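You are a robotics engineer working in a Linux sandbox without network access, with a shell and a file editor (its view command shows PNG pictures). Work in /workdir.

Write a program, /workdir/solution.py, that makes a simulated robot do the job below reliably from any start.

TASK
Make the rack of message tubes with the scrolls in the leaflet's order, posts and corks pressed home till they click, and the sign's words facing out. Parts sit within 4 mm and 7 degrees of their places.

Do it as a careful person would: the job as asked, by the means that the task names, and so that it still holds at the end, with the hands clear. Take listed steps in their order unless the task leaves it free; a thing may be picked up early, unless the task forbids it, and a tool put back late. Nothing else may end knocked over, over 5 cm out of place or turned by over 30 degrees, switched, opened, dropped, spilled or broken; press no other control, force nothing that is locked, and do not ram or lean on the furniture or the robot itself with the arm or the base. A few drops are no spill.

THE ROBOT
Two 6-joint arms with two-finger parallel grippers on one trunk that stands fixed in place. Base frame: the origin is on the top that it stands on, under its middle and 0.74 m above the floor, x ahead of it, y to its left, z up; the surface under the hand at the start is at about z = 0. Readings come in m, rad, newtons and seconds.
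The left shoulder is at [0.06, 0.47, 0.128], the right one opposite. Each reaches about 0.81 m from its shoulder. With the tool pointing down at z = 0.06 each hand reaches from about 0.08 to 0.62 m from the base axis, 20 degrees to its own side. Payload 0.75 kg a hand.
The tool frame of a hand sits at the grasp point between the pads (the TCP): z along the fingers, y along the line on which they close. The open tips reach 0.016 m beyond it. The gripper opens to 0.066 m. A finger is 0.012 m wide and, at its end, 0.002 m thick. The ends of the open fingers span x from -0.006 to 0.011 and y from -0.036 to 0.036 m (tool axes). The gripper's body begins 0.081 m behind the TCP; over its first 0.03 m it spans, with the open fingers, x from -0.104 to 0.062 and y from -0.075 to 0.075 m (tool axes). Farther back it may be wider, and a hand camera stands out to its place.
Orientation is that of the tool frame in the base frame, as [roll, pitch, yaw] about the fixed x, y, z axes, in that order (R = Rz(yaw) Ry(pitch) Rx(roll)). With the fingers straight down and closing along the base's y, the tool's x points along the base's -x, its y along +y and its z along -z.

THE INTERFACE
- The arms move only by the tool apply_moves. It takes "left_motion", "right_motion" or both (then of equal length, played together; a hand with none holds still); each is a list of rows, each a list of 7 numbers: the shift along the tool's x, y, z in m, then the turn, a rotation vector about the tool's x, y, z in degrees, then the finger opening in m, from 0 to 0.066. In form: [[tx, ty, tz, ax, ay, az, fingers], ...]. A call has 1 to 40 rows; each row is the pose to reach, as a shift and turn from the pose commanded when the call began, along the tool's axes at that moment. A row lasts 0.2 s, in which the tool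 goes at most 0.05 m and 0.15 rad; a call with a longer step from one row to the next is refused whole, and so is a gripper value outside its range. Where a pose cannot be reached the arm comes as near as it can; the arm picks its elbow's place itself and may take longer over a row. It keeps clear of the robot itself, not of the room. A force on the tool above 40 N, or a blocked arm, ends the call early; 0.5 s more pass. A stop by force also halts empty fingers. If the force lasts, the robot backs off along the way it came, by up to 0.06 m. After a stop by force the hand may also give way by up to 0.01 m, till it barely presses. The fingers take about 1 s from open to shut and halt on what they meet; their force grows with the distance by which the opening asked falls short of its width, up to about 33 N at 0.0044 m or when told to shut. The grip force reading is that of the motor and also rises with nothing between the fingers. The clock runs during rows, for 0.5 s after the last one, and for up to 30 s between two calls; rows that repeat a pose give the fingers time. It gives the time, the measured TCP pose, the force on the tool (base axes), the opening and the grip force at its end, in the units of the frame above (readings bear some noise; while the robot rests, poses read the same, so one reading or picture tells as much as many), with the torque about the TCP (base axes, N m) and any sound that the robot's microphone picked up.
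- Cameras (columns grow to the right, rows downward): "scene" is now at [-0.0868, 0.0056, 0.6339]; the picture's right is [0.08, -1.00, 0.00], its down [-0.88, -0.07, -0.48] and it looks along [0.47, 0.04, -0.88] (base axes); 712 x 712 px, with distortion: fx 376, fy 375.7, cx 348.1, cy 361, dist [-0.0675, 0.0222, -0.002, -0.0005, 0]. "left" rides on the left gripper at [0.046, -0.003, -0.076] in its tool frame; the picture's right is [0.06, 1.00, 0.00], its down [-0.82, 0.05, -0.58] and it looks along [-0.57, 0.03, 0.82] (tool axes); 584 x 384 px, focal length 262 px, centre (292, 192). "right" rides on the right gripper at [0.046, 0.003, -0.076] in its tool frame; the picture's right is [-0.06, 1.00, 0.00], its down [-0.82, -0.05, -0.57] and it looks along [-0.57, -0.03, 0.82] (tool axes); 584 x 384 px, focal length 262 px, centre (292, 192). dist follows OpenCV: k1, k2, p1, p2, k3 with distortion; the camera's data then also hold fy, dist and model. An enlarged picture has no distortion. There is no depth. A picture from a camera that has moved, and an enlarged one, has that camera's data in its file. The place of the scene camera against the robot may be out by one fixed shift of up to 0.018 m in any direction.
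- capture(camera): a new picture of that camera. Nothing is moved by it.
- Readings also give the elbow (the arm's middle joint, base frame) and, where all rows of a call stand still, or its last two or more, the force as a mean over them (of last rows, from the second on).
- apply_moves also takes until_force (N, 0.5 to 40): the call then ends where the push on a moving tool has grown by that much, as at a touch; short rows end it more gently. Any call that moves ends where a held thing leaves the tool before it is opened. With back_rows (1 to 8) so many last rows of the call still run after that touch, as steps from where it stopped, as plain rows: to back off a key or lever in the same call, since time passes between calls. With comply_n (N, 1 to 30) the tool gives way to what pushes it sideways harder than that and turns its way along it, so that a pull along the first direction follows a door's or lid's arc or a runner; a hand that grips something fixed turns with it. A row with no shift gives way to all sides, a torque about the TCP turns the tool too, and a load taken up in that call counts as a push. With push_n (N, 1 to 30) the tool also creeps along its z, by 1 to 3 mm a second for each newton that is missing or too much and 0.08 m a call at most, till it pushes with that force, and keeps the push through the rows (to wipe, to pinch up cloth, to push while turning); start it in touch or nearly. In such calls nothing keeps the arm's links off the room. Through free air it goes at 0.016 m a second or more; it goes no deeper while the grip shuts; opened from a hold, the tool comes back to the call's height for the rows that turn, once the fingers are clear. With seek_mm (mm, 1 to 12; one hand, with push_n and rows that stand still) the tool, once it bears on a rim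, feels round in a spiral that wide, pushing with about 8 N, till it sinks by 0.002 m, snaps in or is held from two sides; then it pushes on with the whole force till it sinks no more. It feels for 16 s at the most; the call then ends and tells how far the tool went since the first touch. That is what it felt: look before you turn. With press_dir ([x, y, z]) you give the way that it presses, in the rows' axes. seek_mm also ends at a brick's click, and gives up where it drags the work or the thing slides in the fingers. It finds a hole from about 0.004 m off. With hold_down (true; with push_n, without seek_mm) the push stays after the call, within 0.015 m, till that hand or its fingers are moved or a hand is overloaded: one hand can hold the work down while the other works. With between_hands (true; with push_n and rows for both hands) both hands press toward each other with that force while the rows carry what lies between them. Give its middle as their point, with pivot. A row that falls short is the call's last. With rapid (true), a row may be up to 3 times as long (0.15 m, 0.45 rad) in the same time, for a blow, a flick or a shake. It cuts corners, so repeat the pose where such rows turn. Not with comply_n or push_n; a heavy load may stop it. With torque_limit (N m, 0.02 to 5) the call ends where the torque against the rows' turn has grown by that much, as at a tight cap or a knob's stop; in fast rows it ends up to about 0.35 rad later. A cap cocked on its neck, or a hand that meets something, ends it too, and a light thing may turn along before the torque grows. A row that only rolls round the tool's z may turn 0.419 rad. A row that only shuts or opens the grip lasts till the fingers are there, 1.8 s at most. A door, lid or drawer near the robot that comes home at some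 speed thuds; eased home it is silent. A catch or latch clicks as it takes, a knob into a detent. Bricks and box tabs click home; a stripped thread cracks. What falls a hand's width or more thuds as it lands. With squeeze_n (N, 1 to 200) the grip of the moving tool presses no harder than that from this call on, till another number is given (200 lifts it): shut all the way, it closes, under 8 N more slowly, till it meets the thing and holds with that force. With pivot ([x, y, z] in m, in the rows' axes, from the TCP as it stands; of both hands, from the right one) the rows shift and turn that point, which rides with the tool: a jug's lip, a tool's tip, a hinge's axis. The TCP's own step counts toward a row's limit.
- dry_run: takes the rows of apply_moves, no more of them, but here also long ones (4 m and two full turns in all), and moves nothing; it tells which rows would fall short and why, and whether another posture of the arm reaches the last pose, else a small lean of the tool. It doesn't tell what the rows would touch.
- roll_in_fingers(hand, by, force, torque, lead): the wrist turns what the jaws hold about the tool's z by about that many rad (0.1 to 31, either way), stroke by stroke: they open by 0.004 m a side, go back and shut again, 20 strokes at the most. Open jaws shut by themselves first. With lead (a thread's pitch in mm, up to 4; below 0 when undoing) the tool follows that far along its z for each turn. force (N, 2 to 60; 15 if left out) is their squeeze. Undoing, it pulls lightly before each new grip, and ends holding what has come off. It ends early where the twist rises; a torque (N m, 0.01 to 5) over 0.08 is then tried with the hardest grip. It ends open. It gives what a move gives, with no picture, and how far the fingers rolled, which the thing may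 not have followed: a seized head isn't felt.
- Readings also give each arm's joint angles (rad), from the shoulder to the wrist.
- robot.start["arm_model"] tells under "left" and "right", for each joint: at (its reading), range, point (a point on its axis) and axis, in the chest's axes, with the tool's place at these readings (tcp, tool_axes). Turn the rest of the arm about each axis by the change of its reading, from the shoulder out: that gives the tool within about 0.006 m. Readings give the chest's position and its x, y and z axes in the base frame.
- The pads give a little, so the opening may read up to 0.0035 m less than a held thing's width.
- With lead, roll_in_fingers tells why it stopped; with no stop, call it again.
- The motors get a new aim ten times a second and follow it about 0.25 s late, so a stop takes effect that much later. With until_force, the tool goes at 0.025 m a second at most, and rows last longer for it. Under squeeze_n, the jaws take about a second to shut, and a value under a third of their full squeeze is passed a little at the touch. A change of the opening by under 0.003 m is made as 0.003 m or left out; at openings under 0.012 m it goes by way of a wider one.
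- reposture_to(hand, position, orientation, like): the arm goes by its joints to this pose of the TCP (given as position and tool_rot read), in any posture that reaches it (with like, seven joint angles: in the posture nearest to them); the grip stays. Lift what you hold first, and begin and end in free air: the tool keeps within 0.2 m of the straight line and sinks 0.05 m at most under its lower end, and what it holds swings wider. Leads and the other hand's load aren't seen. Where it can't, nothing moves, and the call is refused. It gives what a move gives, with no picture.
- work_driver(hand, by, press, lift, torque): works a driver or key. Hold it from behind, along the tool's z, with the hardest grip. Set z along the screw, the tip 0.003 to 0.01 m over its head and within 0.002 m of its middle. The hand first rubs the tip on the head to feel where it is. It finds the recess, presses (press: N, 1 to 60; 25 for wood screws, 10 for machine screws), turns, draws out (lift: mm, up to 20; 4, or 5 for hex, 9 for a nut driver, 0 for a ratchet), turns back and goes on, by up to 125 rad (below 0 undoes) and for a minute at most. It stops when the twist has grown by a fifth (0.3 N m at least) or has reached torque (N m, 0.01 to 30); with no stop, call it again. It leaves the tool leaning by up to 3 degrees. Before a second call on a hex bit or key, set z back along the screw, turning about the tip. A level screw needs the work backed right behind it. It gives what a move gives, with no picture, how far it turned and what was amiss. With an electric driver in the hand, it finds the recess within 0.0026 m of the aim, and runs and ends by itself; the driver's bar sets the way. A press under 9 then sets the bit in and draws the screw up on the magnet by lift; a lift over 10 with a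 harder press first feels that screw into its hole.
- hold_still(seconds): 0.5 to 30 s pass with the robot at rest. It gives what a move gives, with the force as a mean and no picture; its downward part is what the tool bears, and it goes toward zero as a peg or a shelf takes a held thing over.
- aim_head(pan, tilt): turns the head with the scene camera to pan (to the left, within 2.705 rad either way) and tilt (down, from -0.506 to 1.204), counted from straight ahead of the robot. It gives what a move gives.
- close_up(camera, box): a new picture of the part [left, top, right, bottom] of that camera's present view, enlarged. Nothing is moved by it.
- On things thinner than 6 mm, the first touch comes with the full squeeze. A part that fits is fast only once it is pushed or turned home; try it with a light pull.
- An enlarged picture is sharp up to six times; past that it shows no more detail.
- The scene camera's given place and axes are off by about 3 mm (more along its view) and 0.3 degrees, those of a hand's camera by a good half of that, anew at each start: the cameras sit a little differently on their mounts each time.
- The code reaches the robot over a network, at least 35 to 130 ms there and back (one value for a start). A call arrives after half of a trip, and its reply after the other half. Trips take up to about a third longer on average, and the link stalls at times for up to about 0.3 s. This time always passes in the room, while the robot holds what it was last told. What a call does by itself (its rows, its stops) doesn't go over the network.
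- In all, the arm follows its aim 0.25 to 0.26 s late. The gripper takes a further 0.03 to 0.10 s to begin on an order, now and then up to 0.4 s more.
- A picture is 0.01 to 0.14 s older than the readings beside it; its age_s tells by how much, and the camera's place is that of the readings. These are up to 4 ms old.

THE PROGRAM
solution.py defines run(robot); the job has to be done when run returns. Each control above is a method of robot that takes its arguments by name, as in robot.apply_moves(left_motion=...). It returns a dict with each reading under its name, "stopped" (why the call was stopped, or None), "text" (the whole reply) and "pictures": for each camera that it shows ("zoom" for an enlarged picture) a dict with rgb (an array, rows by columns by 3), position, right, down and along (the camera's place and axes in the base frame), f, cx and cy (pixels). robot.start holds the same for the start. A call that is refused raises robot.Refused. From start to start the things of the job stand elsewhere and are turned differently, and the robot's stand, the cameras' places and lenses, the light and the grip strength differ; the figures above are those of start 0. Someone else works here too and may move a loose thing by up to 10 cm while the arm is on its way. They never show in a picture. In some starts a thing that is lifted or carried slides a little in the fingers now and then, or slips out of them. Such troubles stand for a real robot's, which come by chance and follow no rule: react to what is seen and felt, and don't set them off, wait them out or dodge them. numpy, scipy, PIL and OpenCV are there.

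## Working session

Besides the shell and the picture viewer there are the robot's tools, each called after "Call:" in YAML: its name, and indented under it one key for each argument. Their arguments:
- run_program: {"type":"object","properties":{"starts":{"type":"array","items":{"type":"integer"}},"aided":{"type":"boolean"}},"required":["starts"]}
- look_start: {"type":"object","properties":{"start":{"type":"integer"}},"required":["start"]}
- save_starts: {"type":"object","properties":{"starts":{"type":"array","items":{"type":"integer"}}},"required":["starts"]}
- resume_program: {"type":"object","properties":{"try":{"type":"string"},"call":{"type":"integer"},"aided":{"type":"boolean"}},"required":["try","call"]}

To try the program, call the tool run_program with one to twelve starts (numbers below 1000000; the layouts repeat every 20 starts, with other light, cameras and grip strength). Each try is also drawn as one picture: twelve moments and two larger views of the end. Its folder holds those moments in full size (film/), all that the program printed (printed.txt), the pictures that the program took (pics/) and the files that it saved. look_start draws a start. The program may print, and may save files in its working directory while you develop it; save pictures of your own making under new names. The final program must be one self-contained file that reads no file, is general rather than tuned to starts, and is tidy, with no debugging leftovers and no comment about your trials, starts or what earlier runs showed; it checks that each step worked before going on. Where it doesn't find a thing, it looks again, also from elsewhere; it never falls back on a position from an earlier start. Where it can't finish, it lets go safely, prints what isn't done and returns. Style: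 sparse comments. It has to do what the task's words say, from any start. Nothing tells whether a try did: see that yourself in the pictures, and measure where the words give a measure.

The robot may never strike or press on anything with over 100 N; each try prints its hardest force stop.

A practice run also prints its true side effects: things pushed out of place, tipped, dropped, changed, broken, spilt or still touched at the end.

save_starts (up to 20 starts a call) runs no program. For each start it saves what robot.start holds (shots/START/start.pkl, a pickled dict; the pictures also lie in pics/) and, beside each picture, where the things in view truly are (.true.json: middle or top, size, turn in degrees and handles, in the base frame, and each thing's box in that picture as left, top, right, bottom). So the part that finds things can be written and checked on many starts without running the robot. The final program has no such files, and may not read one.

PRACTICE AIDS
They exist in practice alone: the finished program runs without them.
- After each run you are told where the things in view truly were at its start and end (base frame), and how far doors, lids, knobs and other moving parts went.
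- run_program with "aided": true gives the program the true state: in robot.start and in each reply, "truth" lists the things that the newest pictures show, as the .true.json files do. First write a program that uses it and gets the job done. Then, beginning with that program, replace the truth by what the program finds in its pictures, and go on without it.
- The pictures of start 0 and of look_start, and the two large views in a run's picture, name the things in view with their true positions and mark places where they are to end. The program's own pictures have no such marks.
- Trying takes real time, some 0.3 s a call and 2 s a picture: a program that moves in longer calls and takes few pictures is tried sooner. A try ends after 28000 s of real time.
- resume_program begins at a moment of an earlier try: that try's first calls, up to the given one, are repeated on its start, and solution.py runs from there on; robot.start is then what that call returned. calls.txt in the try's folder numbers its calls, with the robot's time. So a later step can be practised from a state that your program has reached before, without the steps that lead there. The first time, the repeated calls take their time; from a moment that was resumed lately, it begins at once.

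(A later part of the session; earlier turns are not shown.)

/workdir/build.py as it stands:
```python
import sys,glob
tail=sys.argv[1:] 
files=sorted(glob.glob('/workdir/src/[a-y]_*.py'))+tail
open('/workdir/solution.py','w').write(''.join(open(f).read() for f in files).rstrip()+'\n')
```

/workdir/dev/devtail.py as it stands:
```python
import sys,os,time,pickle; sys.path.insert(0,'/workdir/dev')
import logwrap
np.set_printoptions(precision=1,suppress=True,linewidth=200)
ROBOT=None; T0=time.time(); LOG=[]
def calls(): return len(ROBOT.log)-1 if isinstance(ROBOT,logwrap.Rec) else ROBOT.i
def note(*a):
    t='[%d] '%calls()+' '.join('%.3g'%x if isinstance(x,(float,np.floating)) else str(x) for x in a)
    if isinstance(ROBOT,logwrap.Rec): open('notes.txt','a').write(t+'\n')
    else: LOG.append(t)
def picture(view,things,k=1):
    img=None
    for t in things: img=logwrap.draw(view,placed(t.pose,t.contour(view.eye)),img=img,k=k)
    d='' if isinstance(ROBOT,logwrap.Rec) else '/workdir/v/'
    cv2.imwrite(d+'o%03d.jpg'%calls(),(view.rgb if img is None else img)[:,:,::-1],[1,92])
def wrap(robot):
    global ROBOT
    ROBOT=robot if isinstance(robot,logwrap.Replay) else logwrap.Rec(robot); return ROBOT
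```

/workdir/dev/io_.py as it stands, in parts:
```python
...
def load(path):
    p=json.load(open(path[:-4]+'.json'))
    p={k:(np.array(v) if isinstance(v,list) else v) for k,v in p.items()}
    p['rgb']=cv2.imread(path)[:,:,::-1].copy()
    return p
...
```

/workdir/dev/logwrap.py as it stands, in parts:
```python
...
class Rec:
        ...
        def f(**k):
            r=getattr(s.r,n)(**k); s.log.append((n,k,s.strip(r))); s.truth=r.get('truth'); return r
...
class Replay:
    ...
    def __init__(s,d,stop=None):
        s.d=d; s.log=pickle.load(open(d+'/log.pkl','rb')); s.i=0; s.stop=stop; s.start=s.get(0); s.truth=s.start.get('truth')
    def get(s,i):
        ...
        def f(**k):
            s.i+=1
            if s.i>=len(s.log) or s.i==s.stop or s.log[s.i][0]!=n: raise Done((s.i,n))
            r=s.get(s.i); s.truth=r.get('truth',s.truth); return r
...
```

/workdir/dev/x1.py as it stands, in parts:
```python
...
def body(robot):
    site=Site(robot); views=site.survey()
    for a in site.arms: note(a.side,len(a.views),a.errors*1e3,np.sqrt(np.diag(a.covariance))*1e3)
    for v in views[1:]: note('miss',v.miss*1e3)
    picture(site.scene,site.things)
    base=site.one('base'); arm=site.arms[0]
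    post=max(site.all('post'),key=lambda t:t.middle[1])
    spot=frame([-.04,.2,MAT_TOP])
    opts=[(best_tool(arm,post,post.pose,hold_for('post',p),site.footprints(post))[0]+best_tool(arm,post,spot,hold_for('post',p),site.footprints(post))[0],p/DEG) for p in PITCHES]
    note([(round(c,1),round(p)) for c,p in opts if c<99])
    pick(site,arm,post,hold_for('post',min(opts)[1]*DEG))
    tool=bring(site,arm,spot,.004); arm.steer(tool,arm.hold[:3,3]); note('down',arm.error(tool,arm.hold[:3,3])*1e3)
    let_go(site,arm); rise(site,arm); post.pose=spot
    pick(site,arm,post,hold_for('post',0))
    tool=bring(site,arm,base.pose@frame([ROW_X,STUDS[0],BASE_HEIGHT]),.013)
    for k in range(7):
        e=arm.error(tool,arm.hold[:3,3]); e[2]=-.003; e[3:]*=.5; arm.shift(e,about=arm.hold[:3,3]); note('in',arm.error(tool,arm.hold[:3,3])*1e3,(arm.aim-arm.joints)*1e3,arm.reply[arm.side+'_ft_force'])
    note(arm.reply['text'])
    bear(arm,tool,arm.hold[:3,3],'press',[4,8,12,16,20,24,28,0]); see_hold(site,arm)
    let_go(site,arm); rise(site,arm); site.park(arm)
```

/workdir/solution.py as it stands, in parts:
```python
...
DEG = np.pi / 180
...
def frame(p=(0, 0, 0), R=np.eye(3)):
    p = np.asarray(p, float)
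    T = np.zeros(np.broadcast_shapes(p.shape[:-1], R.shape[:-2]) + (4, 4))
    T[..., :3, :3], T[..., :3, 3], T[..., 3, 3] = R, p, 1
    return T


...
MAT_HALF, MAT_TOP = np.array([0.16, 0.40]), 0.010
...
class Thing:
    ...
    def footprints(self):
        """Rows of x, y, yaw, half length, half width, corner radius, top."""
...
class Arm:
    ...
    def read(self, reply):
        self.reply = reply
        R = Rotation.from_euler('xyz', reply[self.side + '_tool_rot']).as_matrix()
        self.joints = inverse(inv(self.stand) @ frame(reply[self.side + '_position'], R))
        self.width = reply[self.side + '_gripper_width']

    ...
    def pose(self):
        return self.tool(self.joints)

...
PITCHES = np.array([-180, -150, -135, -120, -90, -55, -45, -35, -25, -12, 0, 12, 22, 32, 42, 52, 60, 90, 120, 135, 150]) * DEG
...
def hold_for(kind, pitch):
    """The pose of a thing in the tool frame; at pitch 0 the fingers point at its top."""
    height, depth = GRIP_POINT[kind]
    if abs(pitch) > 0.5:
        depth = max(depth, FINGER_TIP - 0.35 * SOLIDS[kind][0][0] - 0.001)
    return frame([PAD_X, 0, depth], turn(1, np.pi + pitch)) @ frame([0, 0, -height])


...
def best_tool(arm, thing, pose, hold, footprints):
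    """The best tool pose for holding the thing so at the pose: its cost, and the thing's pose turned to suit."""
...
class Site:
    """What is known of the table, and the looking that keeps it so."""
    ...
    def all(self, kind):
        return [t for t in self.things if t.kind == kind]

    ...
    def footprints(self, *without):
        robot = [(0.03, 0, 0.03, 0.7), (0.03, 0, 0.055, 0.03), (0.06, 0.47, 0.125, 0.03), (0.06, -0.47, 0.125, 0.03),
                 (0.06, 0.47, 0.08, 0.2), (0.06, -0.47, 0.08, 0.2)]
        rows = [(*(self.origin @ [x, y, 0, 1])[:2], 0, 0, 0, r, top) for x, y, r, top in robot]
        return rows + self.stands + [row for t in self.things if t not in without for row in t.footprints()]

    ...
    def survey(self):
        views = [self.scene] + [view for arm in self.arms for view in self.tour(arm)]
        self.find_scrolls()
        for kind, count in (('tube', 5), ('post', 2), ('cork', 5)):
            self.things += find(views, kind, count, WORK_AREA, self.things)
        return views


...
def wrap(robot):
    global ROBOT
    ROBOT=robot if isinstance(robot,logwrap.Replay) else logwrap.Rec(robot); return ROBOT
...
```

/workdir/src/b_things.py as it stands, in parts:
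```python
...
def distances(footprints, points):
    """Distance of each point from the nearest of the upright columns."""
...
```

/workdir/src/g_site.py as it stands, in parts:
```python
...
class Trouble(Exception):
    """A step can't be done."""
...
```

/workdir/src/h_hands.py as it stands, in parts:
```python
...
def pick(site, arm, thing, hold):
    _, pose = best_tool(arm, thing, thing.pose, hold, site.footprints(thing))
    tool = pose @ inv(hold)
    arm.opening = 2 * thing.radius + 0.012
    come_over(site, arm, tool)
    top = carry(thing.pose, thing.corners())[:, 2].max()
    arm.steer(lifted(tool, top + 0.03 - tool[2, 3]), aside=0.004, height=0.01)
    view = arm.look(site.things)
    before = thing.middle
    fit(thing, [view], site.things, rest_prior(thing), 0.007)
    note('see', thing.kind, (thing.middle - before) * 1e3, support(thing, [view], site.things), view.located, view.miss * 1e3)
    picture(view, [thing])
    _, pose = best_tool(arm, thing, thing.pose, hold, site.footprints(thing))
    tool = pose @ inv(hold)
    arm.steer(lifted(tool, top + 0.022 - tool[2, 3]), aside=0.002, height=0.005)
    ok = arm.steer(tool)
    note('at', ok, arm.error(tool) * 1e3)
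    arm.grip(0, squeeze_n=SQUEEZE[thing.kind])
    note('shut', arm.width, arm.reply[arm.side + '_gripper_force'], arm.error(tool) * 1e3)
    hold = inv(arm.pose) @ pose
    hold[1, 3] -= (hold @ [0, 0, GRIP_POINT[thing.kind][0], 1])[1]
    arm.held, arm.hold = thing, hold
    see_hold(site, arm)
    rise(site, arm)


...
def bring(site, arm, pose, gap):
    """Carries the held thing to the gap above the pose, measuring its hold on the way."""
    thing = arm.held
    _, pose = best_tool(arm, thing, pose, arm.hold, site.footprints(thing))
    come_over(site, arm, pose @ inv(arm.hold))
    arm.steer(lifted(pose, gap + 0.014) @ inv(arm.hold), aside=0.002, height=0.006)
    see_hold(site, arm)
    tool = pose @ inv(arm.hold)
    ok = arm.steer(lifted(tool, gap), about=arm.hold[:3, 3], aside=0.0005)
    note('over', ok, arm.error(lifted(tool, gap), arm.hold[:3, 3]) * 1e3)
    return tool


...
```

```bash
cd /workdir && cat src/c_view.py src/d_find.py
```

```text
# ---------------------------------------------------------------- pictures

def stated_pose(picture):
    u, _, v = np.linalg.svd(np.c_[picture['right'], picture['down'], picture['along']])
    return frame(picture['position'], u @ v)


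def stitch(pictures, f):
    """Joins enlarged pictures of one camera into one."""
    centres = np.array([[p['cx'], p['cy']] for p in pictures])
    sizes = np.array([p['rgb'].shape[1::-1] for p in pictures])
    scales = np.array([[f / p['f']] for p in pictures])
    lo, hi = (-centres * scales).min(0), ((sizes - centres) * scales).max(0)
    total = 0
    for p, centre, size, k in zip(pictures, centres, sizes, scales[:, 0]):
        ramps = [np.minimum(np.arange(n), np.arange(n)[::-1]) for n in size[::-1]]
        w = np.minimum.outer(*ramps).astype('f4')[..., None]
        M = np.c_[np.eye(2) * k, -lo - 0.5 - k * (centre - 0.5)]
        total = total + cv2.warpAffine(np.dstack([p['rgb'] * w, w]), M, tuple((hi - lo).astype(int)))
    rgb = (total[..., :3] / (total[..., 3:] + 1e-3) + 0.5).astype('u1')
    return dict(pictures[0], f=f, cx=-lo[0], cy=-lo[1], rgb=rgb)


def summit(score, weight):
    """Sub-sample offset from the middle, and height, of the best peak of each row."""
    inner = score[:, 1:-1]
    peaks = (inner >= score[:, :-2]) & (inner >= score[:, 2:])
    i = np.argmax(inner * peaks * weight[1:-1], 1) + 1
    a, b, c = (score[np.arange(len(score)), i + k] for k in (-1, 0, 1))
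    shift = np.clip(0.5 * (a - c) / np.minimum(a - 2 * b + c, -1e-9), -0.5, 0.5)
    return i + shift - score.shape[1] // 2, b * (b >= a) * (b >= c)


class View:
    def __init__(self, picture, pose):
        self.pose, self.f, self.rgb = pose, picture['f'], picture['rgb']
        self.centre = np.array([picture['cx'], picture['cy']]) - 0.5
        self.size = np.array(self.rgb.shape[1::-1])
        self.image = cv2.GaussianBlur(self.rgb.astype('f4'), (0, 0), 0.7)
        log = np.log(self.image + 8)
        self.grey = log.mean(2)
        self.warmth = log[..., 0] - log[..., 2]
        self.green = log[..., 1] - (log[..., 0] + log[..., 2]) / 2
        self.teal = np.clip((log[..., 1:].mean(2) - log[..., 0] - 0.15) / 0.2, 0, 1)
        self.free = cv2.erode((self.rgb.max(2) > 0).astype('f4'), np.ones((3, 3)))
        self.tones, self.likeness = None, {}

    @property
    def eye(self):
        return self.pose[:3, 3]

    def project(self, points, pose=None):
        pose = self.pose if pose is None else pose
        d = (points - pose[:3, 3]) @ pose[:3, :3]
        return d[..., :2] / np.maximum(d[..., 2:], 1e-3) * self.f + self.centre

    def rays(self, uv):
        return np.concatenate([(uv - self.centre) / self.f, np.ones(uv.shape[:-1] + (1,))], -1) @ self.pose[:3, :3].T

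    def on_level(self, uv, z):
        d = self.rays(uv)
        return self.eye + d * ((z - self.eye[2]) / np.minimum(d[..., 2:], -1e-3))

    def sample(self, image, uv):
        flat = np.clip(uv.reshape(-1, 2), -10, 1e4).astype('f4')
        padded = np.pad(flat, ((0, 1024 - len(flat) % 1024), (0, 0))).reshape(-1, 1024, 2)
        out = cv2.remap(image, padded, None, cv2.INTER_LINEAR, borderMode=cv2.BORDER_CONSTANT)
        return out.reshape((-1,) + image.shape[2:])[:len(flat)].reshape(uv.shape[:-1] + image.shape[2:])

    def blot(self, mask, points):
        """Clears the outline of the points in the mask."""
        points = points[(points - self.eye) @ self.pose[:3, 2] > 0.01]
        if len(points) > 2:
            cv2.fillConvexPoly(mask, cv2.convexHull(self.project(points).astype('i4')), 0)

    def sees(self, points):
        return self.sample(self.free, self.project(points)) > 0.9

    def across(self, edges):
        """Each edge's pixel, its tangent and normal there, and the pixels to a millimetre along it."""
        uv = self.project(edges[:, :3])
        t = self.project(edges[:, :3] + edges[:, 3:] * 1e-3) - uv
        return uv, unit(t), unit(t)[:, ::-1] * [1, -1], norm(t, axis=1)

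    def profiles(self, edges, reach, colour=None):
        """The steps in colour along a line across each edge; also the lines' offsets, middles and normals."""
        uv, t, n, _ = self.across(edges)
        step = max(1, reach / 20)
        s = np.arange(-int(reach / step) - 2, int(reach / step) + 3) * step
        line = uv[:, None] + s[:, None] * n[:, None]
        p = sum(self.sample(self.image, line + k * t[:, None]) for k in (-1.5, 0, 1.5)) / 3
        d = (p[:, 2:] - p[:, :-2]) / (p.mean((1, 2), keepdims=True) + 10)
        if colour is None:
            grey = d.mean(2, keepdims=True)
            score = np.hypot(1.4 * grey[..., 0], 2.5 * norm(d - grey, axis=2))
        else:
            score = d @ colour
        free = self.sample(self.free, line) > 0.9
        return score * (free[:, 2:] & free[:, :-2]), s[1:-1], uv, n

    def find_edges(self, edges, reach, colour=None):
        """The strength, pixel and normal of the best step in colour near each edge."""
        score, s, uv, n = self.profiles(edges, reach, colour)
        shift, strength = summit(score, np.exp(-0.5 * (s / reach) ** 2))
        return strength, uv + n * (shift * (s[1] - s[0]))[:, None], n

    def find_grid(self, reach):
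        """Points of the mat's lines, their pixels, and normals scaled to millimetres."""
        uv, t, n, along = self.across(GRID)
        wide = abs(((self.project(GRID[:, :3] + GRID[:, [4, 3, 5]] * 1e-3) - uv) * n).sum(1))
        clean = cv2.erode(self.teal * self.free, np.ones((5, 5)))
        keep = (self.sample(clean, uv) > 0.9) & (wide > 0.55) & (wide < 8)
        P, uv, t, n, along, wide = (a[keep] for a in (GRID[:, :3], uv, t, n, along, wide))
        s = np.arange(-15, 16) * 0.4
        line = uv[:, None] + s[:, None] * (n * wide[:, None])[:, None]
        p = sum(self.sample(self.grey, line + k * (t * along[:, None])[:, None]) for k in np.linspace(-3, 3, 5)) / 5
        p = (p[:, 2:] + p[:, 1:-1] + p[:, :-2]) / 3
        ridge = p[:, 4:-4] - np.maximum(p[:, 8:], p[:, :-8]) / 2 - (p[:, 8:] + p[:, :-8]) / 4
        shift, height = summit(ridge, np.exp(-0.5 * (s[5:-5] / reach) ** 2))
        ok = height > 0.004
        return P[ok], (uv + n * (shift * 0.4 * wide)[:, None])[ok], (n / wide[:, None])[ok]

    def shows_mat(self, points, things):
        Q = self.eye + (points - self.eye) * (MAT_TOP - self.eye[2]) / (points[:, 2:] - self.eye[2])
        return (abs(Q[:, :2]) < MAT_HALF).all(1) & ~hidden_by(things, self.eye, Q, 0)

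    def mat_border(self, things):
        """The edges of the mat's visible part, all with the mat on the same hand."""
        edges = [rectangle(0, 0, *MAT_HALF, MAT_TOP, 0.006)]
        edges += [placed(t.pose, rectangle(0, 0, *t.solids[0][0], z, 0.004))
                  for t in things if t.kind not in ROUND for z in (0, t.length)]
        edges = np.vstack(edges)
        aside = unit(np.cross(edges[:, 3:], self.eye - edges[:, :3])) * 0.0005
        a, b = (self.shows_mat(edges[:, :3] + k * aside, things) for k in (1, -1))
        edges[a, 3:] *= -1
        return edges[a != b]

    def match_mat(self, covariance, things):
        """Moves the camera till the mat's colour lies where it should (cross-entropy search)."""
        uv = lattice(np.arange(4, self.size[0], 10), np.arange(4, self.size[1], 10))
        uv = uv[self.free[uv[:, 1], uv[:, 0]] > 0.5]
        label, rays = self.teal[uv[:, 1], uv[:, 0]] * 2 - 1, self.rays(uv)
        random = np.random.default_rng(0)
        mean, spread, prior = np.zeros(6), covariance, inv(covariance)

        def cells(xy):
            return xy[..., ::-1] / 0.004 + [300, 200]

        for _ in range(7):
            eye = self.eye + mean[:3]
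            expected = np.zeros((400, 600), 'f4')
            patches = [(lattice([-1, 1], [-1, 1]) * MAT_HALF, 2)]
            for P in (carry(t.pose, t.corners()) for t in things):
                patches.append(((eye + (P - eye) * (MAT_TOP - eye[2]) / np.minimum(P[:, 2:] - eye[2], -0.02))[:, :2], 0))
            for xy, value in patches:
                cv2.fillConvexPoly(expected, cv2.convexHull((cells(xy) * 8).astype('i4')), value, 8, 3)
            X = random.multivariate_normal(mean, spread, 300)
            X[0] = mean
            D, p = rays @ np.swapaxes(rot(X[:, 3:]), 1, 2), self.eye + X[:, :3]
            Q = p[:, None, :2] + D[..., :2] * ((MAT_TOP - p[:, 2:]) / np.minimum(D[..., 2], -1e-3))[..., None]
            agree = (self.sample(cv2.GaussianBlur(expected, (0, 0), 1), cells(Q)) * label).sum(1)
            best = X[np.argsort(0.5 * ((X @ prior) * X).sum(1) - agree / 4)[:25]]
            mean, spread = best.mean(0), 1.5 * np.cov(best.T) + 0.08 * spread
        self.pose = nudged(self.pose, mean)

    def locate(self, covariance, things, border_reaches=(8, 4, 3), search=False):
        """Finds the camera's pose from the mat; gives the fit's information, or None if it is poor."""
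        start, prior = self.pose, inv(covariance)
        if search:
            self.match_mat(covariance, things)
        x = offset(self.pose, start)

        def misfit(x):
            return ((self.project(P, nudged(start, x)) - q) * n).sum(1)

        for reach in border_reaches:
            edges = self.mat_border(things)
            strength, q, n = self.find_edges(edges, reach, np.array([-1, 0.5, 0.5]))
            P, q, n = (a[strength > 0.06] for a in (edges[:, :3], q, n))
            x, _ = solve(misfit, prior, reach / 2, x)
            self.pose = nudged(start, x)
        for reach in (2.5, 1.5, 1, 1):
            P, q, n = self.find_grid(reach)
            x, info = solve(misfit, prior, reach / 2, x)
            self.pose = nudged(start, x)
        if len(P) > 80 and np.mean(abs(misfit(x)) < 0.5) > 0.84:
            return info
        self.pose = start
        return None


def mat_grid():
    xs, ys = (np.arange(1 - n, n) * GRID_PITCH for n in np.round(MAT_HALF / GRID_PITCH))
    along_y = lattice(xs, ys[:-1] + GRID_PITCH / 2, [MAT_TOP], [0], [1], [0])
    along_x = lattice(xs[:-1] + GRID_PITCH / 2, ys, [MAT_TOP], [1], [0], [0])
    return np.vstack([along_y, along_x])


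GRID = mat_grid()


# ---------------------------------------------------------------- finding things

WHITE = ('tube', 'post')
PLATE_STAND, HOLE_FLOOR, LEAFLET_LEAN = 0.008, 0.003, 0.525
LEAST_SCORE, SURE_SCORE = 0.5, 1.05


def ramp(value, low, high):
    return np.clip((value - low) / (high - low), 0, 1)


def tones(view):
    """The picture's colours with the camera's cast taken out: the mat is near (-0.7, 0.3), the table (0.3, 0)."""
    if view.tones is None:
        c, g = (cv2.GaussianBlur(a, (0, 0), 1.2) for a in (view.warmth, view.green))
        lit = (view.free > 0.5) & (view.grey > np.log(45)) & (view.image.max(2) < 248)
        mat = lit & (view.teal > 0.9)
        cold, teal = (np.median(a[mat]) if mat.sum() > 500 else usual for a, usual in ((c, -0.75), (g, 0.3)))
        wood = lit & (c > cold + 0.85)
        warm = np.median(c[wood]) if wood.sum() > 3000 else cold + 1.12
        view.tones = np.dstack([(c - warm) / (warm - cold) + 0.3, g - teal + 0.3]).astype('f4')
    return view.tones


def likeness(view, kind, hue=None):
    """How much each pixel has the colour of such a thing, from 0 to 1."""
    c, g = np.moveaxis(tones(view), 2, 0)
    glare = 0.14 * ramp(view.image[..., 0], 225, 252) + 0.04 * ramp(view.image[..., 1], 235, 252)
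    if kind == 'tube':
        like = ramp(c, -0.58, -0.48) * ramp(c + glare, 0.25, 0.17) * ramp(g, 0.3, 0.22) * ramp(view.grey, 3.9, 4.3)
    elif kind == 'post':
        like = ramp(c, -0.3, -0.2) * ramp(c + glare, 0.23, 0.16) * ramp(view.grey, 4.2, 4.7)
    elif kind == 'cork':
        like = ramp(c, 0.33, 0.43) * ramp(g, 0.16, 0.08) * ramp(g, -0.25, -0.15)
    elif kind == 'sign':
        like = ramp(g, -0.15, -0.3) * ramp(c, -0.1, 0.05)
    elif kind == 'scroll':
        like = ramp(np.hypot(c - hue[0], g - hue[1]), 0.3, 0.15)
    else:
        like = ramp(c, 0.0, 0.2) * ramp(g, -0.3, -0.15)
    return (like * view.free).astype('f4')


def resting(kind):
    """The ways in which a thing can rest, as turns and the height of its middle over the floor."""
    thing = Thing(kind, np.eye(4))
    half = thing.length / 2
    if kind in ROUND:
        ways = [(np.eye(3), half)] + [(turn(0, np.pi), half)] * (kind == 'cork')
        return ways + [(turn(2, a * DEG) @ turn(1, np.pi / 2), thing.radius) for a in range(0, 360, 15)]
    yaws = [turn(2, a * DEG) for a in range(-90, 90, 6)]
    return [(R, half + PLATE_STAND * (kind == 'plate')) for R in yaws]


def probes(view, thing, R, middles):
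    """Pixels on and just beside a thing for each place of its middle."""
    if thing.kind not in ROUND:
        (hx, hy), h = thing.solids[0][0], thing.length / 2
        on = lattice([-0.8 * hx, 0.8 * hx], np.linspace(-0.92, 0.92, 7) * hy, [h] if hx > 0.01 else [0, 0.7 * h])
        off = np.vstack([lattice([hx + 0.005], np.linspace(-0.9, 0.9, 5) * hy, [h + 0.003]),
                         lattice([-hx - 0.005], np.linspace(-0.9, 0.9, 5) * hy, [-h - 0.005]),
                         lattice([-0.5 * hx, 0.5 * hx], [-hy - 0.009, hy + 0.009], [0])])
        return (view.project(middles[:, None] + P @ R.T) for P in (on, off))
    rays = unit(middles - view.eye)[:, None]
    axis = R[:, 2]
    side = unit(np.cross(rays, axis + 1e-4))
    ahead = np.cross(side, rays)
    low, high = {'post': (-0.025, 0.015), 'cork': (-0.002, 0.0105)}.get(thing.kind, np.array([-0.5, 0.5]) * thing.length)
    spine = middles[:, None] + np.linspace(low, high, 6 if thing.kind != 'cork' else 2)[:, None] * axis
    cap = thing.radius * abs(rays @ axis)[..., None] * ahead
    ends = np.concatenate([spine[:, :1] - 0.6 * cap, spine[:, -1:] + 0.6 * cap], 1)
    on = [spine + k * thing.radius * side for k in (-0.65, 0, 0.65)] + [ends]
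    off = [spine + k * (thing.radius + 0.004) * side for k in (-1, 1)]
    beyond = middles[:, None] + np.array([[-0.5], [0.5]]) * thing.length * axis + np.array([[-1], [1]]) * (cap + 0.004 * ahead)
    off += [beyond + k * thing.radius * side for k in (-0.4, 0.4)]
    return (view.project(np.concatenate(P, 1)) for P in (on, off))


def colour_score(views, thing, R, middles):
    """How much more of the thing's colour lies within its outline than around it."""
    total, weight = 0, 1e-6
    for view in views:
        like, clear = view.likeness[thing.kind, thing.hue]
        on, off = probes(view, thing, R, middles)
        seen = view.sample(clear, on).mean(1)
        inside = view.sample(like, on).mean(1) / (seen + 1e-6)
        around = view.sample(like, off).mean(1) / np.maximum(view.sample(clear, off).mean(1), 0.5)
        w = seen ** 2 * (1 if view is views[0] else np.clip(0.2 / norm(middles - view.eye, axis=1), 0, 0.8) ** 2)
        total, weight = total + w * (inside - 0.7 * around), weight + w
    return total / np.maximum(weight, 0.3)


def map_likeness(view, kind, hue, known):
    """Keeps the likeness with the view, leaving out the known things that are of such a colour."""
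    clear = view.free.copy()
    for thing in known:
        if thing.kind in ('leaflet', kind) or (thing.kind in WHITE) == (kind in WHITE):
            view.blot(clear, carry(thing.pose, thing.corners()))
    view.likeness[kind, hue] = likeness(view, kind, hue) * clear, clear


def guesses(views, kind, hue, area, count):
    """Groups of rival poses of rest, within the area (two corners), whose outline holds the thing's colour."""
    thing, view = Thing(kind, np.eye(4), hue), views[0]
    like = view.likeness[kind, hue][0]
    xy = lattice(*(np.arange(lo, hi, 0.003 if kind in ROUND else 0.004) for lo, hi in zip(*area)))
    outside = (abs(xy) - MAT_HALF).max(1)
    size = int(2.2 * min(thing.radius, 0.007) * view.f / norm(np.r_[xy.mean(0), 0] - view.eye)) + 1
    near = cv2.blur(like, (size, size))
    found = []
    for R, height in resting(kind):
        middles = np.c_[xy, floor_at(xy) + height]
        upright = abs(R[2, 2]) > 0.5
        if kind in ROUND and upright:
            middles = middles[(outside < 0) | (outside > 0.6 * thing.radius)]
        spot = [0, 0, 0.012 - height] if kind == 'tube' and upright else R @ [0.8 * thing.radius * (kind == 'plate'), 0, 0]
        middles = middles[view.sample(near, view.project(middles + spot)) > 0.3]
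        if len(middles):
            middles = middles[np.argsort(-colour_score(views[:1], thing, R, middles))[:count * (60 if upright else 12)]]
            found += [(score, R, m) for score, m in zip(colour_score(views, thing, R, middles), middles) if score > 0.2]
    if not found:
        return
    _, turns, middles = (np.array(a) for a in zip(*sorted(found, key=lambda f: -f[0])))
    axes = turns[:, :, 2 if kind in ROUND else 1]
    sight = unit(middles - view.eye)
    left = np.ones(len(middles), bool)
    while left.any():
        lead = left.argmax()
        apart = np.cross(middles - middles[lead], sight[lead])
        lengthwise = unit(np.cross(axes[lead], sight[lead]))
        sideways = norm(apart - np.outer(apart @ lengthwise, lengthwise), axis=1)
        group = left & (sideways < 0.014) & (norm(apart, axis=1) < max(0.018, 0.45 * thing.length))
        left &= ~group
        poses = []
        while group.any() and len(poses) < {'cork': 7, 'tube': 4, 'post': 3, 'scroll': 3}.get(kind, 1):
            i = group.argmax()
            group &= (abs(axes @ axes[i]) < 0.85) | (norm((middles - middles[i]) * [1, 1, 4], axis=1) > 0.025)
            poses.append(frame(middles[i], turns[i]) @ frame([0, 0, -thing.length / 2]))
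        flip = {'base': frame(R=turn(2, np.pi)), 'post': frame([0, 0, POST_BODY], turn(0, np.pi)),
                'cork': frame([0, 0, thing.length], turn(0, np.pi))}.get(kind)
        poses += [pose @ flip for pose in poses if flip is not None]
        yield [Thing(kind, pose, hue) for pose in poses]


def visible_edges(view, thing, others):
    edges = thing.contour(view.eye)
    world = placed(thing.pose, edges)
    keep = view.sees(world[:, :3]) & (world[:, 2] > floor_at(world) - 0.002)
    near = [t for t in others if t is not thing
            and norm(np.cross(t.middle - view.eye, unit(thing.middle - view.eye))) < 0.2]
    return edges[keep & ~hidden_by(near, view.eye, world[:, :3])], len(edges)


def search_edges(thing, views, others, prior, reach):
    """The nudge that lays most of the thing's edges on steps in colour (cross-entropy search)."""
    tables = []
    for view in views:
        edges = placed(thing.pose, visible_edges(view, thing, others)[0])
        score, s, uv, n = view.profiles(edges, reach * view.f / norm(thing.middle - view.eye))
        slope = ((view.project(edges[:, None, :3] + 1e-4 * np.eye(3)) - uv[:, None]) * n[:, None]).sum(2) / 1e-4
        J = np.c_[slope, np.cross(edges[:, :3] - thing.middle, slope)] / (s[1] - s[0])
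        tables.append((view, (score / (score + 0.12)).astype('f4'), J))
    random = np.random.default_rng(0)
    mean = np.zeros(6)
    spread = inv(prior + weights([0.6 * reach] * 3, [0.6 * reach / norm(thing.corners().std(0))] * 3))
    for _ in range(5):
        X = random.multivariate_normal(mean, spread, 500)
        X[0] = mean
        gain = -0.5 * ((X @ prior) * X).sum(1)
        for view, score, J in tables:
            if len(J):
                where = np.dstack(np.broadcast_arrays(X @ J.T + score.shape[1] // 2, np.arange(len(J))))
                gain += 0.7 * view.sample(score, where).sum(1)
        best = X[np.argsort(-gain)[:12]]
        mean, spread = best[0], np.cov(best.T) + 0.05 * spread
    return mean


def fit(thing, views, others, prior, reach):
    """Moves the thing by up to the reach, till its edges lie on those in the pictures."""
    centre = frame([0, 0, thing.length / 2])
    start = thing.pose @ centre
    if thing.kind in ROUND:
        prior = prior + 1e6 * np.outer(*[np.r_[0, 0, 0, thing.pose[:3, 2]]] * 2)
    x = search_edges(thing, views, others, prior, reach)
    thing.pose = nudged(start, x) @ inv(centre)

    def misfit(x):
        pose = nudged(start, x)
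        return np.concatenate([((v.project(carry(pose, P)) - q) * n).sum(1) for v, P, q, n in found])

    for reach in (0.0012, 0.0007):
        found = []
        for view in views:
            edges, _ = visible_edges(view, thing, others)
            pixels = max(1.5, reach * view.f / norm(thing.middle - view.eye))
            strength, q, n = view.find_edges(placed(thing.pose, edges), pixels)
            ok = strength > 0.04
            found.append((view, edges[ok, :3] - centre[:3, 3], q[ok], n[ok] / pixels * ramp(strength[ok, None], -0.1, 0.2)))
        x, _ = solve(misfit, prior * 3, 0.45, x, 3)
        thing.pose = nudged(start, x) @ inv(centre)


def support(thing, views, others):
    """The share of the thing's edges that the pictures bear out."""
    total = count = 0
    for view in views:
        edges, whole = visible_edges(view, thing, others)
        edges = placed(thing.pose, edges)
        near = max(0.8, 0.0004 * view.f / norm(thing.middle - view.eye))
        strength, q, n = view.find_edges(edges, 2.5 * near)
        miss = ((view.project(edges[:, :3]) - q) * n).sum(1)
        total += (ramp(strength, 0.03, 0.15) * np.exp(-0.5 * (miss / near) ** 2)).sum()
        count += len(edges) + 0.1 * (whole - len(edges))
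    return total / max(count, 1)


def rest_prior(thing):
    """How freely a thing that rests on the table or the mat may differ from a guess."""
    to_rim = abs((abs(thing.middle[:2]) - MAT_HALF).max())
    lying = thing.kind in ROUND and abs(thing.pose[2, 2]) < 0.9
    if lying and to_rim < thing.length / 2 + 0.012:
        return weights([0.01, 0.01, 0.005], [0.2] * 3)
    rise = 0.004 if thing.kind == 'plate' else 0.0007
    return weights([0.01, 0.01, rise], [0.005, 0.005, 0.3])


def witnesses(thing, views):
    """The first view, and the two others that show the thing best."""
    corners = carry(thing.pose, thing.corners())
    worth = [view.sees(corners).mean() ** 3 / norm(thing.middle - view.eye) for view in views[1:]]
    return views[:1] + [views[1 + i] for i in np.argsort(worth)[::-1][:2] if worth[i] > 1]


def appraise(thing, views, known):
    """Fits a guess and tells how well it is borne out in edges and colour."""
    views = witnesses(thing, views)
    reach = 0.008 if thing.kind in ROUND else 0.014
    fit(thing, views[:1], known, rest_prior(thing), reach)
    if len(views) > 1:
        fit(thing, views, known, rest_prior(thing), 0.005)
    thing.colour = colour_score(views, thing, thing.pose[:3, :3], thing.middle[None])[0]
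    thing.edge = support(thing, views, known)
    afloat = thing.kind in ROUND and abs(carry(thing.pose, thing.corners())[:, 2].min() - floor_at(thing.middle)) > 0.006
    return thing.edge + 0.5 * thing.colour - 0.2 * (afloat and abs(thing.pose[2, 2]) > 0.9)


def overlap(view, a, b):
    """The share of the smaller outline that two things have in common."""
    hulls = [cv2.convexHull(view.project(carry(t.pose, t.corners())).astype('f4')) for t in (a, b)]
    return cv2.intersectConvexConvex(*hulls)[0] / min(cv2.contourArea(h) for h in hulls)


def clash(view, a, b):
    sunk = distances(b.footprints(), carry(a.pose, a.corners())).min() < -0.003
    if b.kind not in ROUND and a.kind in ROUND:
        return sunk and not a.standing or a.kind == 'cork' and overlap(view, a, b) > 0.8
    return sunk or overlap(view, a, b) > (0.75 if a.kind == b.kind else 0.9)


def find(views, kind, count, area, known, hue=None):
    """The best borne out things of a kind beside the known ones, so many at the most."""
    for view in views:
        map_likeness(view, kind, hue, known)
    found, spare = [], 2
    for group in guesses(views, kind, hue, area, count):
        group = [t for t in group if not any(overlap(views[0], t, other) > 0.8 for other in found)]
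        for thing in group:
            thing.score = appraise(thing, views, known)
        good = [t for t in group if t.score > LEAST_SCORE and not any(clash(views[0], t, other) for other in known)]
        ranked, found = sorted(found + good, key=lambda t: -t.score), []
        for thing in ranked:
            if not any(clash(views[0], thing, other) for other in found):
                found.append(thing)
        spare -= bool(group) and (len(found) >= count or not good)
        if spare < 0 or len(found) >= count and found[count - 1].score > SURE_SCORE:
            break
    return found[:count]


def find_leaflet(view):
    """The leaflet leans back behind the mat; its foot is a white strip on the table."""
    xs, ys = np.arange(0.16, 0.32, 0.002), np.arange(-0.6, 0.6, 0.002)
    strip = view.project(lattice(xs, ys, [0]).reshape(len(xs), len(ys), 3))
    white = view.sample(ramp(abs(tones(view)[..., 0]), 0.2, 0.12), strip)
    half = SOLIDS['leaflet'][0][0][1]
    inside, around = (cv2.blur(white, (int(w / 0.001), 3)) for w in (half, half + 0.03))
    score = 2 * inside[4:] - around[4:] - 0.5 * inside[:-4]
    i, j = np.unravel_index(score.argmax(), score.shape)
    leaflet = Thing('leaflet', frame([xs[i + 2], ys[j], 0], turn(1, LEAFLET_LEAN)))
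    fit(leaflet, [view], [], weights([0.01, 0.01, 0.002], [0.003, 0.03, 0.03]), 0.015)
    return leaflet if support(leaflet, [view], []) > 0.3 else None
```

View /workdir/start0/pics/000_scene.png

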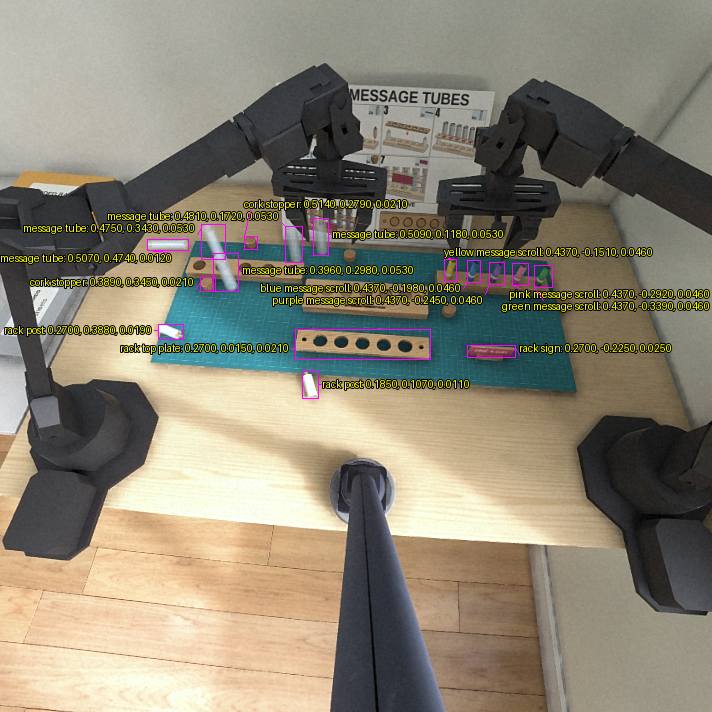

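```bash
cd /workdir && cat runs/007_start1/notes.txt | head -30; cat > dev/u5.py <<'E'
import sys; sys.path.insert(0,'/workdir/dev')
import logwrap,pickle,time
exec(open('/workdir/solution.py').read())
r=wrap(logwrap.Replay('/workdir/runs/007_start1',stop=60))
t=time.time()
site=Site(r); views=site.survey(); print(time.time()-t, r.i)
site.robot=None
for a in site.arms: a.robot=None
site.scene=None
pickle.dump(site,open('/workdir/dev/site1.pkl','wb'))
np.set_printoptions(precision=3)
for t in site.things: print(t.kind,t.middle,t.pose[:3,2])
E
python3 dev/u5.py
```

```text
[39] left 5 [-1.4 -3.4  9.7 21.2 -4.5 39.3 -8.2  2.9  3.9  0.5  3.1  0.6 -1.4 -0.4 -0.9] [1.4 2.4 3.5 0.7 2.7 5.2 0.6 0.6 1.4 0.2 0.3 1.  0.7 2.9 4.1]
[39] right 5 [ 6.1  2.1 -4.6 -4.3  1.7 60.  -1.4  6.8 -5.5 -0.2 -1.7 -2.2 -2.9  0.3  1.5] [1.4 2.5 3.7 0.6 2.9 5.1 0.6 0.7 1.5 0.2 0.3 1.1 0.6 2.9 4.1]
[39] miss [-0.  0. -0. -0. -0. -0.]
[39] miss [ 0.1  0.2  0.  -0.7  0.  -0.1]
[39] miss [-0.3 -0.  -0.6 -0.3 -0.9  0.1]
[39] miss [-0.2  0.1  0.3 -0.5 -0.6 -0.5]
[39] miss [0.  0.9 0.4 0.4 0.6 0.1]
[39] miss [-0.  0. -0. -0. -0. -0.]
[39] miss [ 0.  -0.  -0.   0.2  0.3 -0.1]
[39] miss [ 0.3  0.1  0.5 -0.7  0.7  0.2]
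[39] miss [-0.4  0.2 -0.1 -0.7  0.5 -0.5]
[39] miss [-0.1  0.5 -0.1 -0.7 -0.4 -0.5]
[39] []
[43] see post [0. 0. 0.] 0 False [0. 0. 0. 0. 0. 0.]
[45] at False [ -2.3  -0.8 -93.7  66.4  37.1   6.7]
[46] shut 0 20.4 [ -2.9  -2.3 -96.2  57.1  28.1   4.4]
[47] hold post [ 0. -0.  0. -0.  0.  0.] 0 False [0. 0. 0. 0. 0. 0.]
[58] hold post [-0.  0.  0. -0.  0. -0.] 0 False [0. 0. 0. 0. 0. 0.]
[66] over False [  133.7    -2.8  -201.5  1394.7  1015.2 -2159. ]
[74] down [  161.3     6.7  -209.3  1214.7  1000.1 -1921.8]
[95] see post [0. 0. 0.] 0 False [0. 0. 0. 0. 0. 0.]
[127] at False [ 615.4  -74.3 -308.4  -13.2    5.7   -0.7]
[128] shut 0 20.2 [ 614.5  -73.9 -309.4   -9.8    9.4    2.3]
[129] hold post [ 0. -0.  0. -0.  0.  0.] 0 False [0. 0. 0. 0. 0. 0.]
[148] hold post [ 0.  0.  0.  0. -0.  0.] 0 False [0. 0. 0. 0. 0. 0.]
[164] over False [ 911.3 -278.9  261.3   22.1  -31.9   -6.9]
[166] in [ 918.9 -290.2  243.3    7.3  -41.6   -2.5] [ 2579.2  1888.9 -2257.1  -255.6   629.3  4019.6] [5.2, 1.0, -0.2]
[169] in [ 920.1 -301.3  241.9  -10.7  -43.2    1. ] [ 2578.5  1886.5 -2254.4  -225.3   607.9  4013.6] [1.0, -2.0, -2.1]
[172] in [ 914.8 -309.8  245.2  -29.9  -35.8   -0.8] [ 2567.2  1887.1 -2258.4  -205.1   576.3  4001.8] [-6.0, -3.3, -0.3]
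[175] in [ 901.4 -324.6  252.9  -48.   -14.7   14.7] [ 2554.3  1891.3 -2261.6  -200.8   527.   3975.1] [-5.9, 0.2, -3.2][ WARN:0@1.730] global loadsave.cpp:275 findDecoder imread_('/workdir/runs/007_start1/pics/011_left.png'): can't open/read file: check file path/integrity
Traceback (most recent call last):
  File "/workdir/dev/u5.py", line 6, in <module>
    site=Site(r); views=site.survey(); print(time.time()-t, r.i)
                        ~~~~~~~~~~~^^
  File "<string>", line 1121, in survey
  File "<string>", line 1109, in tour
  File "<string>", line 897, in look
  File "/workdir/dev/logwrap.py", line 24, in f
    r=s.get(s.i); s.truth=r.get('truth',s.truth); return r
  File "/workdir/dev/logwrap.py", line 18, in get
    r=dict(s.log[i][2]); r['pictures']={c:dict(p,rgb=cv2.imread('%s/pics/%03d_%s.png'%(s.d,i,c))[:,:,::-1].copy()) for c,p in r['pictures'].items()}
                                                     ~~~~~~~~~~~~~~~~~~~~~~~~~~~~~~~~~~~~~~~~~~~^^^^^^^^^^
TypeError: 'NoneType' object is not subscriptable
```

```bash
cd /workdir && ls runs/007_start1/pics | grep png | head -50 | tr '\n' ' '; echo; head -45 runs/007_start1/calls.txt | cut -c1-100; python3 - <<'E'
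import pickle
L=pickle.load(open('/workdir/runs/007_start1/log.pkl','rb'))
for i,(n,k,r) in enumerate(L[:42]):
    if r['pictures']: print(i,n,list(r['pictures']),end='; ')
E
```

```text
000_left.png 000_right.png 000_scene.png 004_scene.png 005_zoom.png 006_zoom.png 007_zoom.png 008_zoom.png 012_left.png 015_left.png 019_left.png 023_left.png 026_left.png 031_right.png 035_right.png 039_right.png 043_right.png 046_right.png 052_left.png 057_left.png 070_left.png 118_left.png 163_left.png 186_left.png 236_left.png 
1 1.7 s reposture_to
2 3.4 s reposture_to
3 4.6 s aim_head
4 4.7 s capture
5 4.9 s close_up
6 5.1 s close_up
7 5.2 s close_up
8 5.3 s close_up
9 9.0 s apply_moves
10 9.9 s apply_moves
11 10.0 s capture
12 12.0 s apply_moves
13 12.8 s apply_moves
14 13.0 s capture
15 16.2 s apply_moves
16 17.1 s apply_moves
17 17.2 s capture
18 22.7 s apply_moves
19 23.5 s apply_moves
20 23.7 s capture
21 25.6 s apply_moves
22 26.4 s apply_moves
23 26.5 s capture
24 30.6 s apply_moves
25 33.2 s apply_moves
26 34.1 s apply_moves
27 34.2 s capture
28 36.2 s apply_moves
29 37.0 s apply_moves
30 37.2 s capture
31 40.5 s apply_moves
32 41.3 s apply_moves
33 41.4 s capture
34 46.9 s apply_moves
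35 47.7 s apply_moves
36 47.8 s capture
37 49.7 s apply_moves
38 50.5 s apply_moves
39 50.7 s capture
40 59.7 s apply_moves
41 65.4 s apply_moves
42 68.2 s apply_moves
43 68.3 s capture
44 69.8 s apply_moves
45 71.1 s apply_moves
0 start ['scene', 'right', 'left']; 4 capture ['scene']; 5 close_up ['zoom']; 6 close_up ['zoom']; 7 close_up ['zoom']; 8 close_up ['zoom']; 11 capture ['left']; 14 capture ['left']; 17 capture ['left']; 20 capture ['left']; 23 capture ['left']; 27 capture ['right']; 30 capture ['right']; 33 capture ['right']; 36 capture ['right']; 39 capture ['right']; 
```

```bash
cd /workdir && python3 - <<'E'
import re
s=open('dev/logwrap.py').read()
s=s.replace("s.i=0; s.stop=stop; s.start","s.i=0; s.stop=stop; s.num=dict(zip([i for i,l in enumerate(s.log) if l[2]['pictures']],sorted({int(f.split('/')[-1].split('_')[0]) for f in glob.glob(d+'/pics/*.png')}))); s.start")
s=s.replace("(s.d,i,c))","(s.d,s.num[i],c))")
open('dev/logwrap.py','w').write(s)
E
python3 dev/u5.py
```

```text
7.227303981781006 39
leaflet [0.259 0.    0.13 ] [0.509 0.    0.861]
base [0.015 0.    0.018] [-0.003 -0.     1.   ]
plate [-0.095  0.     0.022] [-0.005 -0.     1.   ]
tube block [0.072 0.26  0.018] [-0.005 -0.     1.   ]
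scroll block [ 0.072 -0.26   0.021] [-0.001  0.     1.   ]
sign [-0.095 -0.24   0.025] [ 0.    -0.001  1.   ]
scroll [ 0.072 -0.354  0.046] [-0.001  0.     1.   ]
scroll [ 0.072 -0.307  0.046] [-0.001  0.     1.   ]
scroll [ 0.072 -0.26   0.046] [-0.001  0.     1.   ]
scroll [ 0.072 -0.213  0.046] [-0.001  0.     1.   ]
scroll [ 0.072 -0.166  0.046] [-0.001  0.     1.   ]
tube [-0.015  0.232  0.053] [ 0.002 -0.001  1.   ]
tube [0.125 0.383 0.052] [-0.003  0.001  1.   ]
tube [0.118 0.138 0.053] [-0.004  0.002  1.   ]
tube [0.002 0.29  0.053] [0.001 0.001 1.   ]
tube [0.135 0.076 0.053] [-0.004 -0.004  1.   ]
post [-0.097  0.197  0.019] [-0.839 -0.544 -0.002]
post [-0.088  0.152  0.019] [-0.163  0.987 -0.   ]
cork [ 0.106 -0.102  0.02 ] [-0. -0.  1.]
cork [-0.043 -0.281  0.02 ] [0.    0.001 1.   ]
cork [0.136 0.332 0.02 ] [-0. -0.  1.]
cork [-0.018  0.37   0.02 ] [-0.    -0.001  1.   ]
cork [ 0.083 -0.012  0.021] [-0. -0.  1.]
```

```bash
cd /workdir && cat > dev/u6.py <<'E'
import sys; sys.path.insert(0,'/workdir/dev')
import logwrap,pickle,time
exec(open('/workdir/solution.py').read())
site=pickle.load(open('/workdir/dev/site1.pkl','rb'))
np.set_printoptions(precision=3)
arm=site.arms[0]
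for post in site.all('post'):
  for p in PITCHES:
    h=hold_for('post',p)
    a=best_tool(arm,post,post.pose,h,site.footprints(post))[0]
    b=[best_tool(arm,post,frame([*s,MAT_TOP]),h,site.footprints(post))[0] for s in ((-.04,.2),(-.1,.3),(.02,.18))]
    print(round(p/DEG),'%.1f'%a,np.round(b,1))
E
python3 dev/u6.py
```

```text
-180 inf [inf inf inf]
-150 inf [inf inf inf]
-135 inf [inf inf inf]
-120 inf [inf inf inf]
-90 inf [inf inf inf]
-55 inf [1.7 1.3 inf]
-45 inf [1.  0.8 1.9]
-35 inf [0.5 0.5 0.5]
-25 inf [0.3 0.3 0.3]
-12 inf [0.2 0.1 0.1]
0 inf [1.7 0.  0. ]
12 inf [0.4 0.  0.2]
22 inf [0.4 0.2 0.5]
32 inf [0.7 0.6 0.7]
42 inf [1. 1. 1.]
52 inf [1.3 1.3 1.3]
60 inf [2.  1.6 2.3]
90 inf [inf inf inf]
120 inf [inf inf inf]
135 inf [inf inf inf]
150 inf [inf inf inf]
-180 inf [inf inf inf]
-150 inf [inf inf inf]
-135 inf [inf inf inf]
-120 1.4 [inf inf inf]
-90 0.1 [inf inf inf]
-55 inf [1.8 1.3 inf]
-45 inf [1.1 0.8 1.9]
-35 inf [0.5 0.5 0.5]
-25 inf [0.3 0.3 0.3]
-12 inf [0.2 0.1 0.1]
0 inf [1.7 0.  0. ]
12 inf [0.4 0.  0.2]
22 inf [0.4 0.2 0.5]
32 inf [0.7 0.6 0.7]
42 inf [1. 1. 1.]
52 inf [1.3 1.3 1.3]
60 inf [2.1 1.6 2.3]
90 0.4 [inf inf inf]
120 1.3 [inf inf inf]
135 inf [inf inf inf]
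150 inf [inf inf inf]
```

```bash
cd /workdir && python3 - <<'E'
s=open('dev/x1.py').read()
old=s[s.index("    post=max(site.all"):s.index("    tool=bring(site,arm,spot")]
new='''    opts=[]
    for post in site.all('post'):
      for p in (-55,-45,-35,42,52,60):
        h=hold_for('post',p*DEG); a=best_tool(arm,post,post.pose,h,site.footprints(post))[0]
        if a<99:
          for s in ((-.04,.18),(-.1,.3),(-.1,.22),(0,.2),(-.04,.3)):
            if distances(site.footprints(post),np.array([[*s,.012]]))[0]>.03:
              opts.append((a+best_tool(arm,post,frame([*s,MAT_TOP]),h,site.footprints(post))[0],p,s,post))
    opts.sort(key=lambda o:o[0]); note([(round(o[0],1),o[1],o[2]) for o in opts[:8]])
    if not opts or opts[0][0]>99: return
    _,p,s,post=opts[0]; spot=frame([*s,MAT_TOP])
    pick(site,arm,post,hold_for('post',p*DEG))
'''
s=s.replace(old,new)
s=s.replace("    for a in site.arms: note(a.side,len(a.views),a.errors*1e3,np.sqrt(np.diag(a.covariance))*1e3)\n    for v in views[1:]: note('miss',v.miss*1e3)\n","")
open('dev/x1.py','w').write(s)
s=open('src/h_hands.py').read()
s=s.replace("    _, pose = best_tool(arm, thing, thing.pose, hold, site.footprints(thing))\n","    cost, pose = best_tool(arm, thing, thing.pose, hold, site.footprints(thing))\n    if cost == np.inf:\n        raise Trouble('no room to grip the %s' % thing.kind)\n")
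s=s.replace("    _, pose = best_tool(arm, thing, pose, arm.hold, site.footprints(thing))\n","    cost, pose = best_tool(arm, thing, pose, arm.hold, site.footprints(thing))\n    if cost == np.inf:\n        raise Trouble('no room to set the %s down' % thing.kind)\n")
open('src/h_hands.py','w').write(s)
E
python3 build.py dev/devtail.py dev/x1.py
```

```text
(no output)
```

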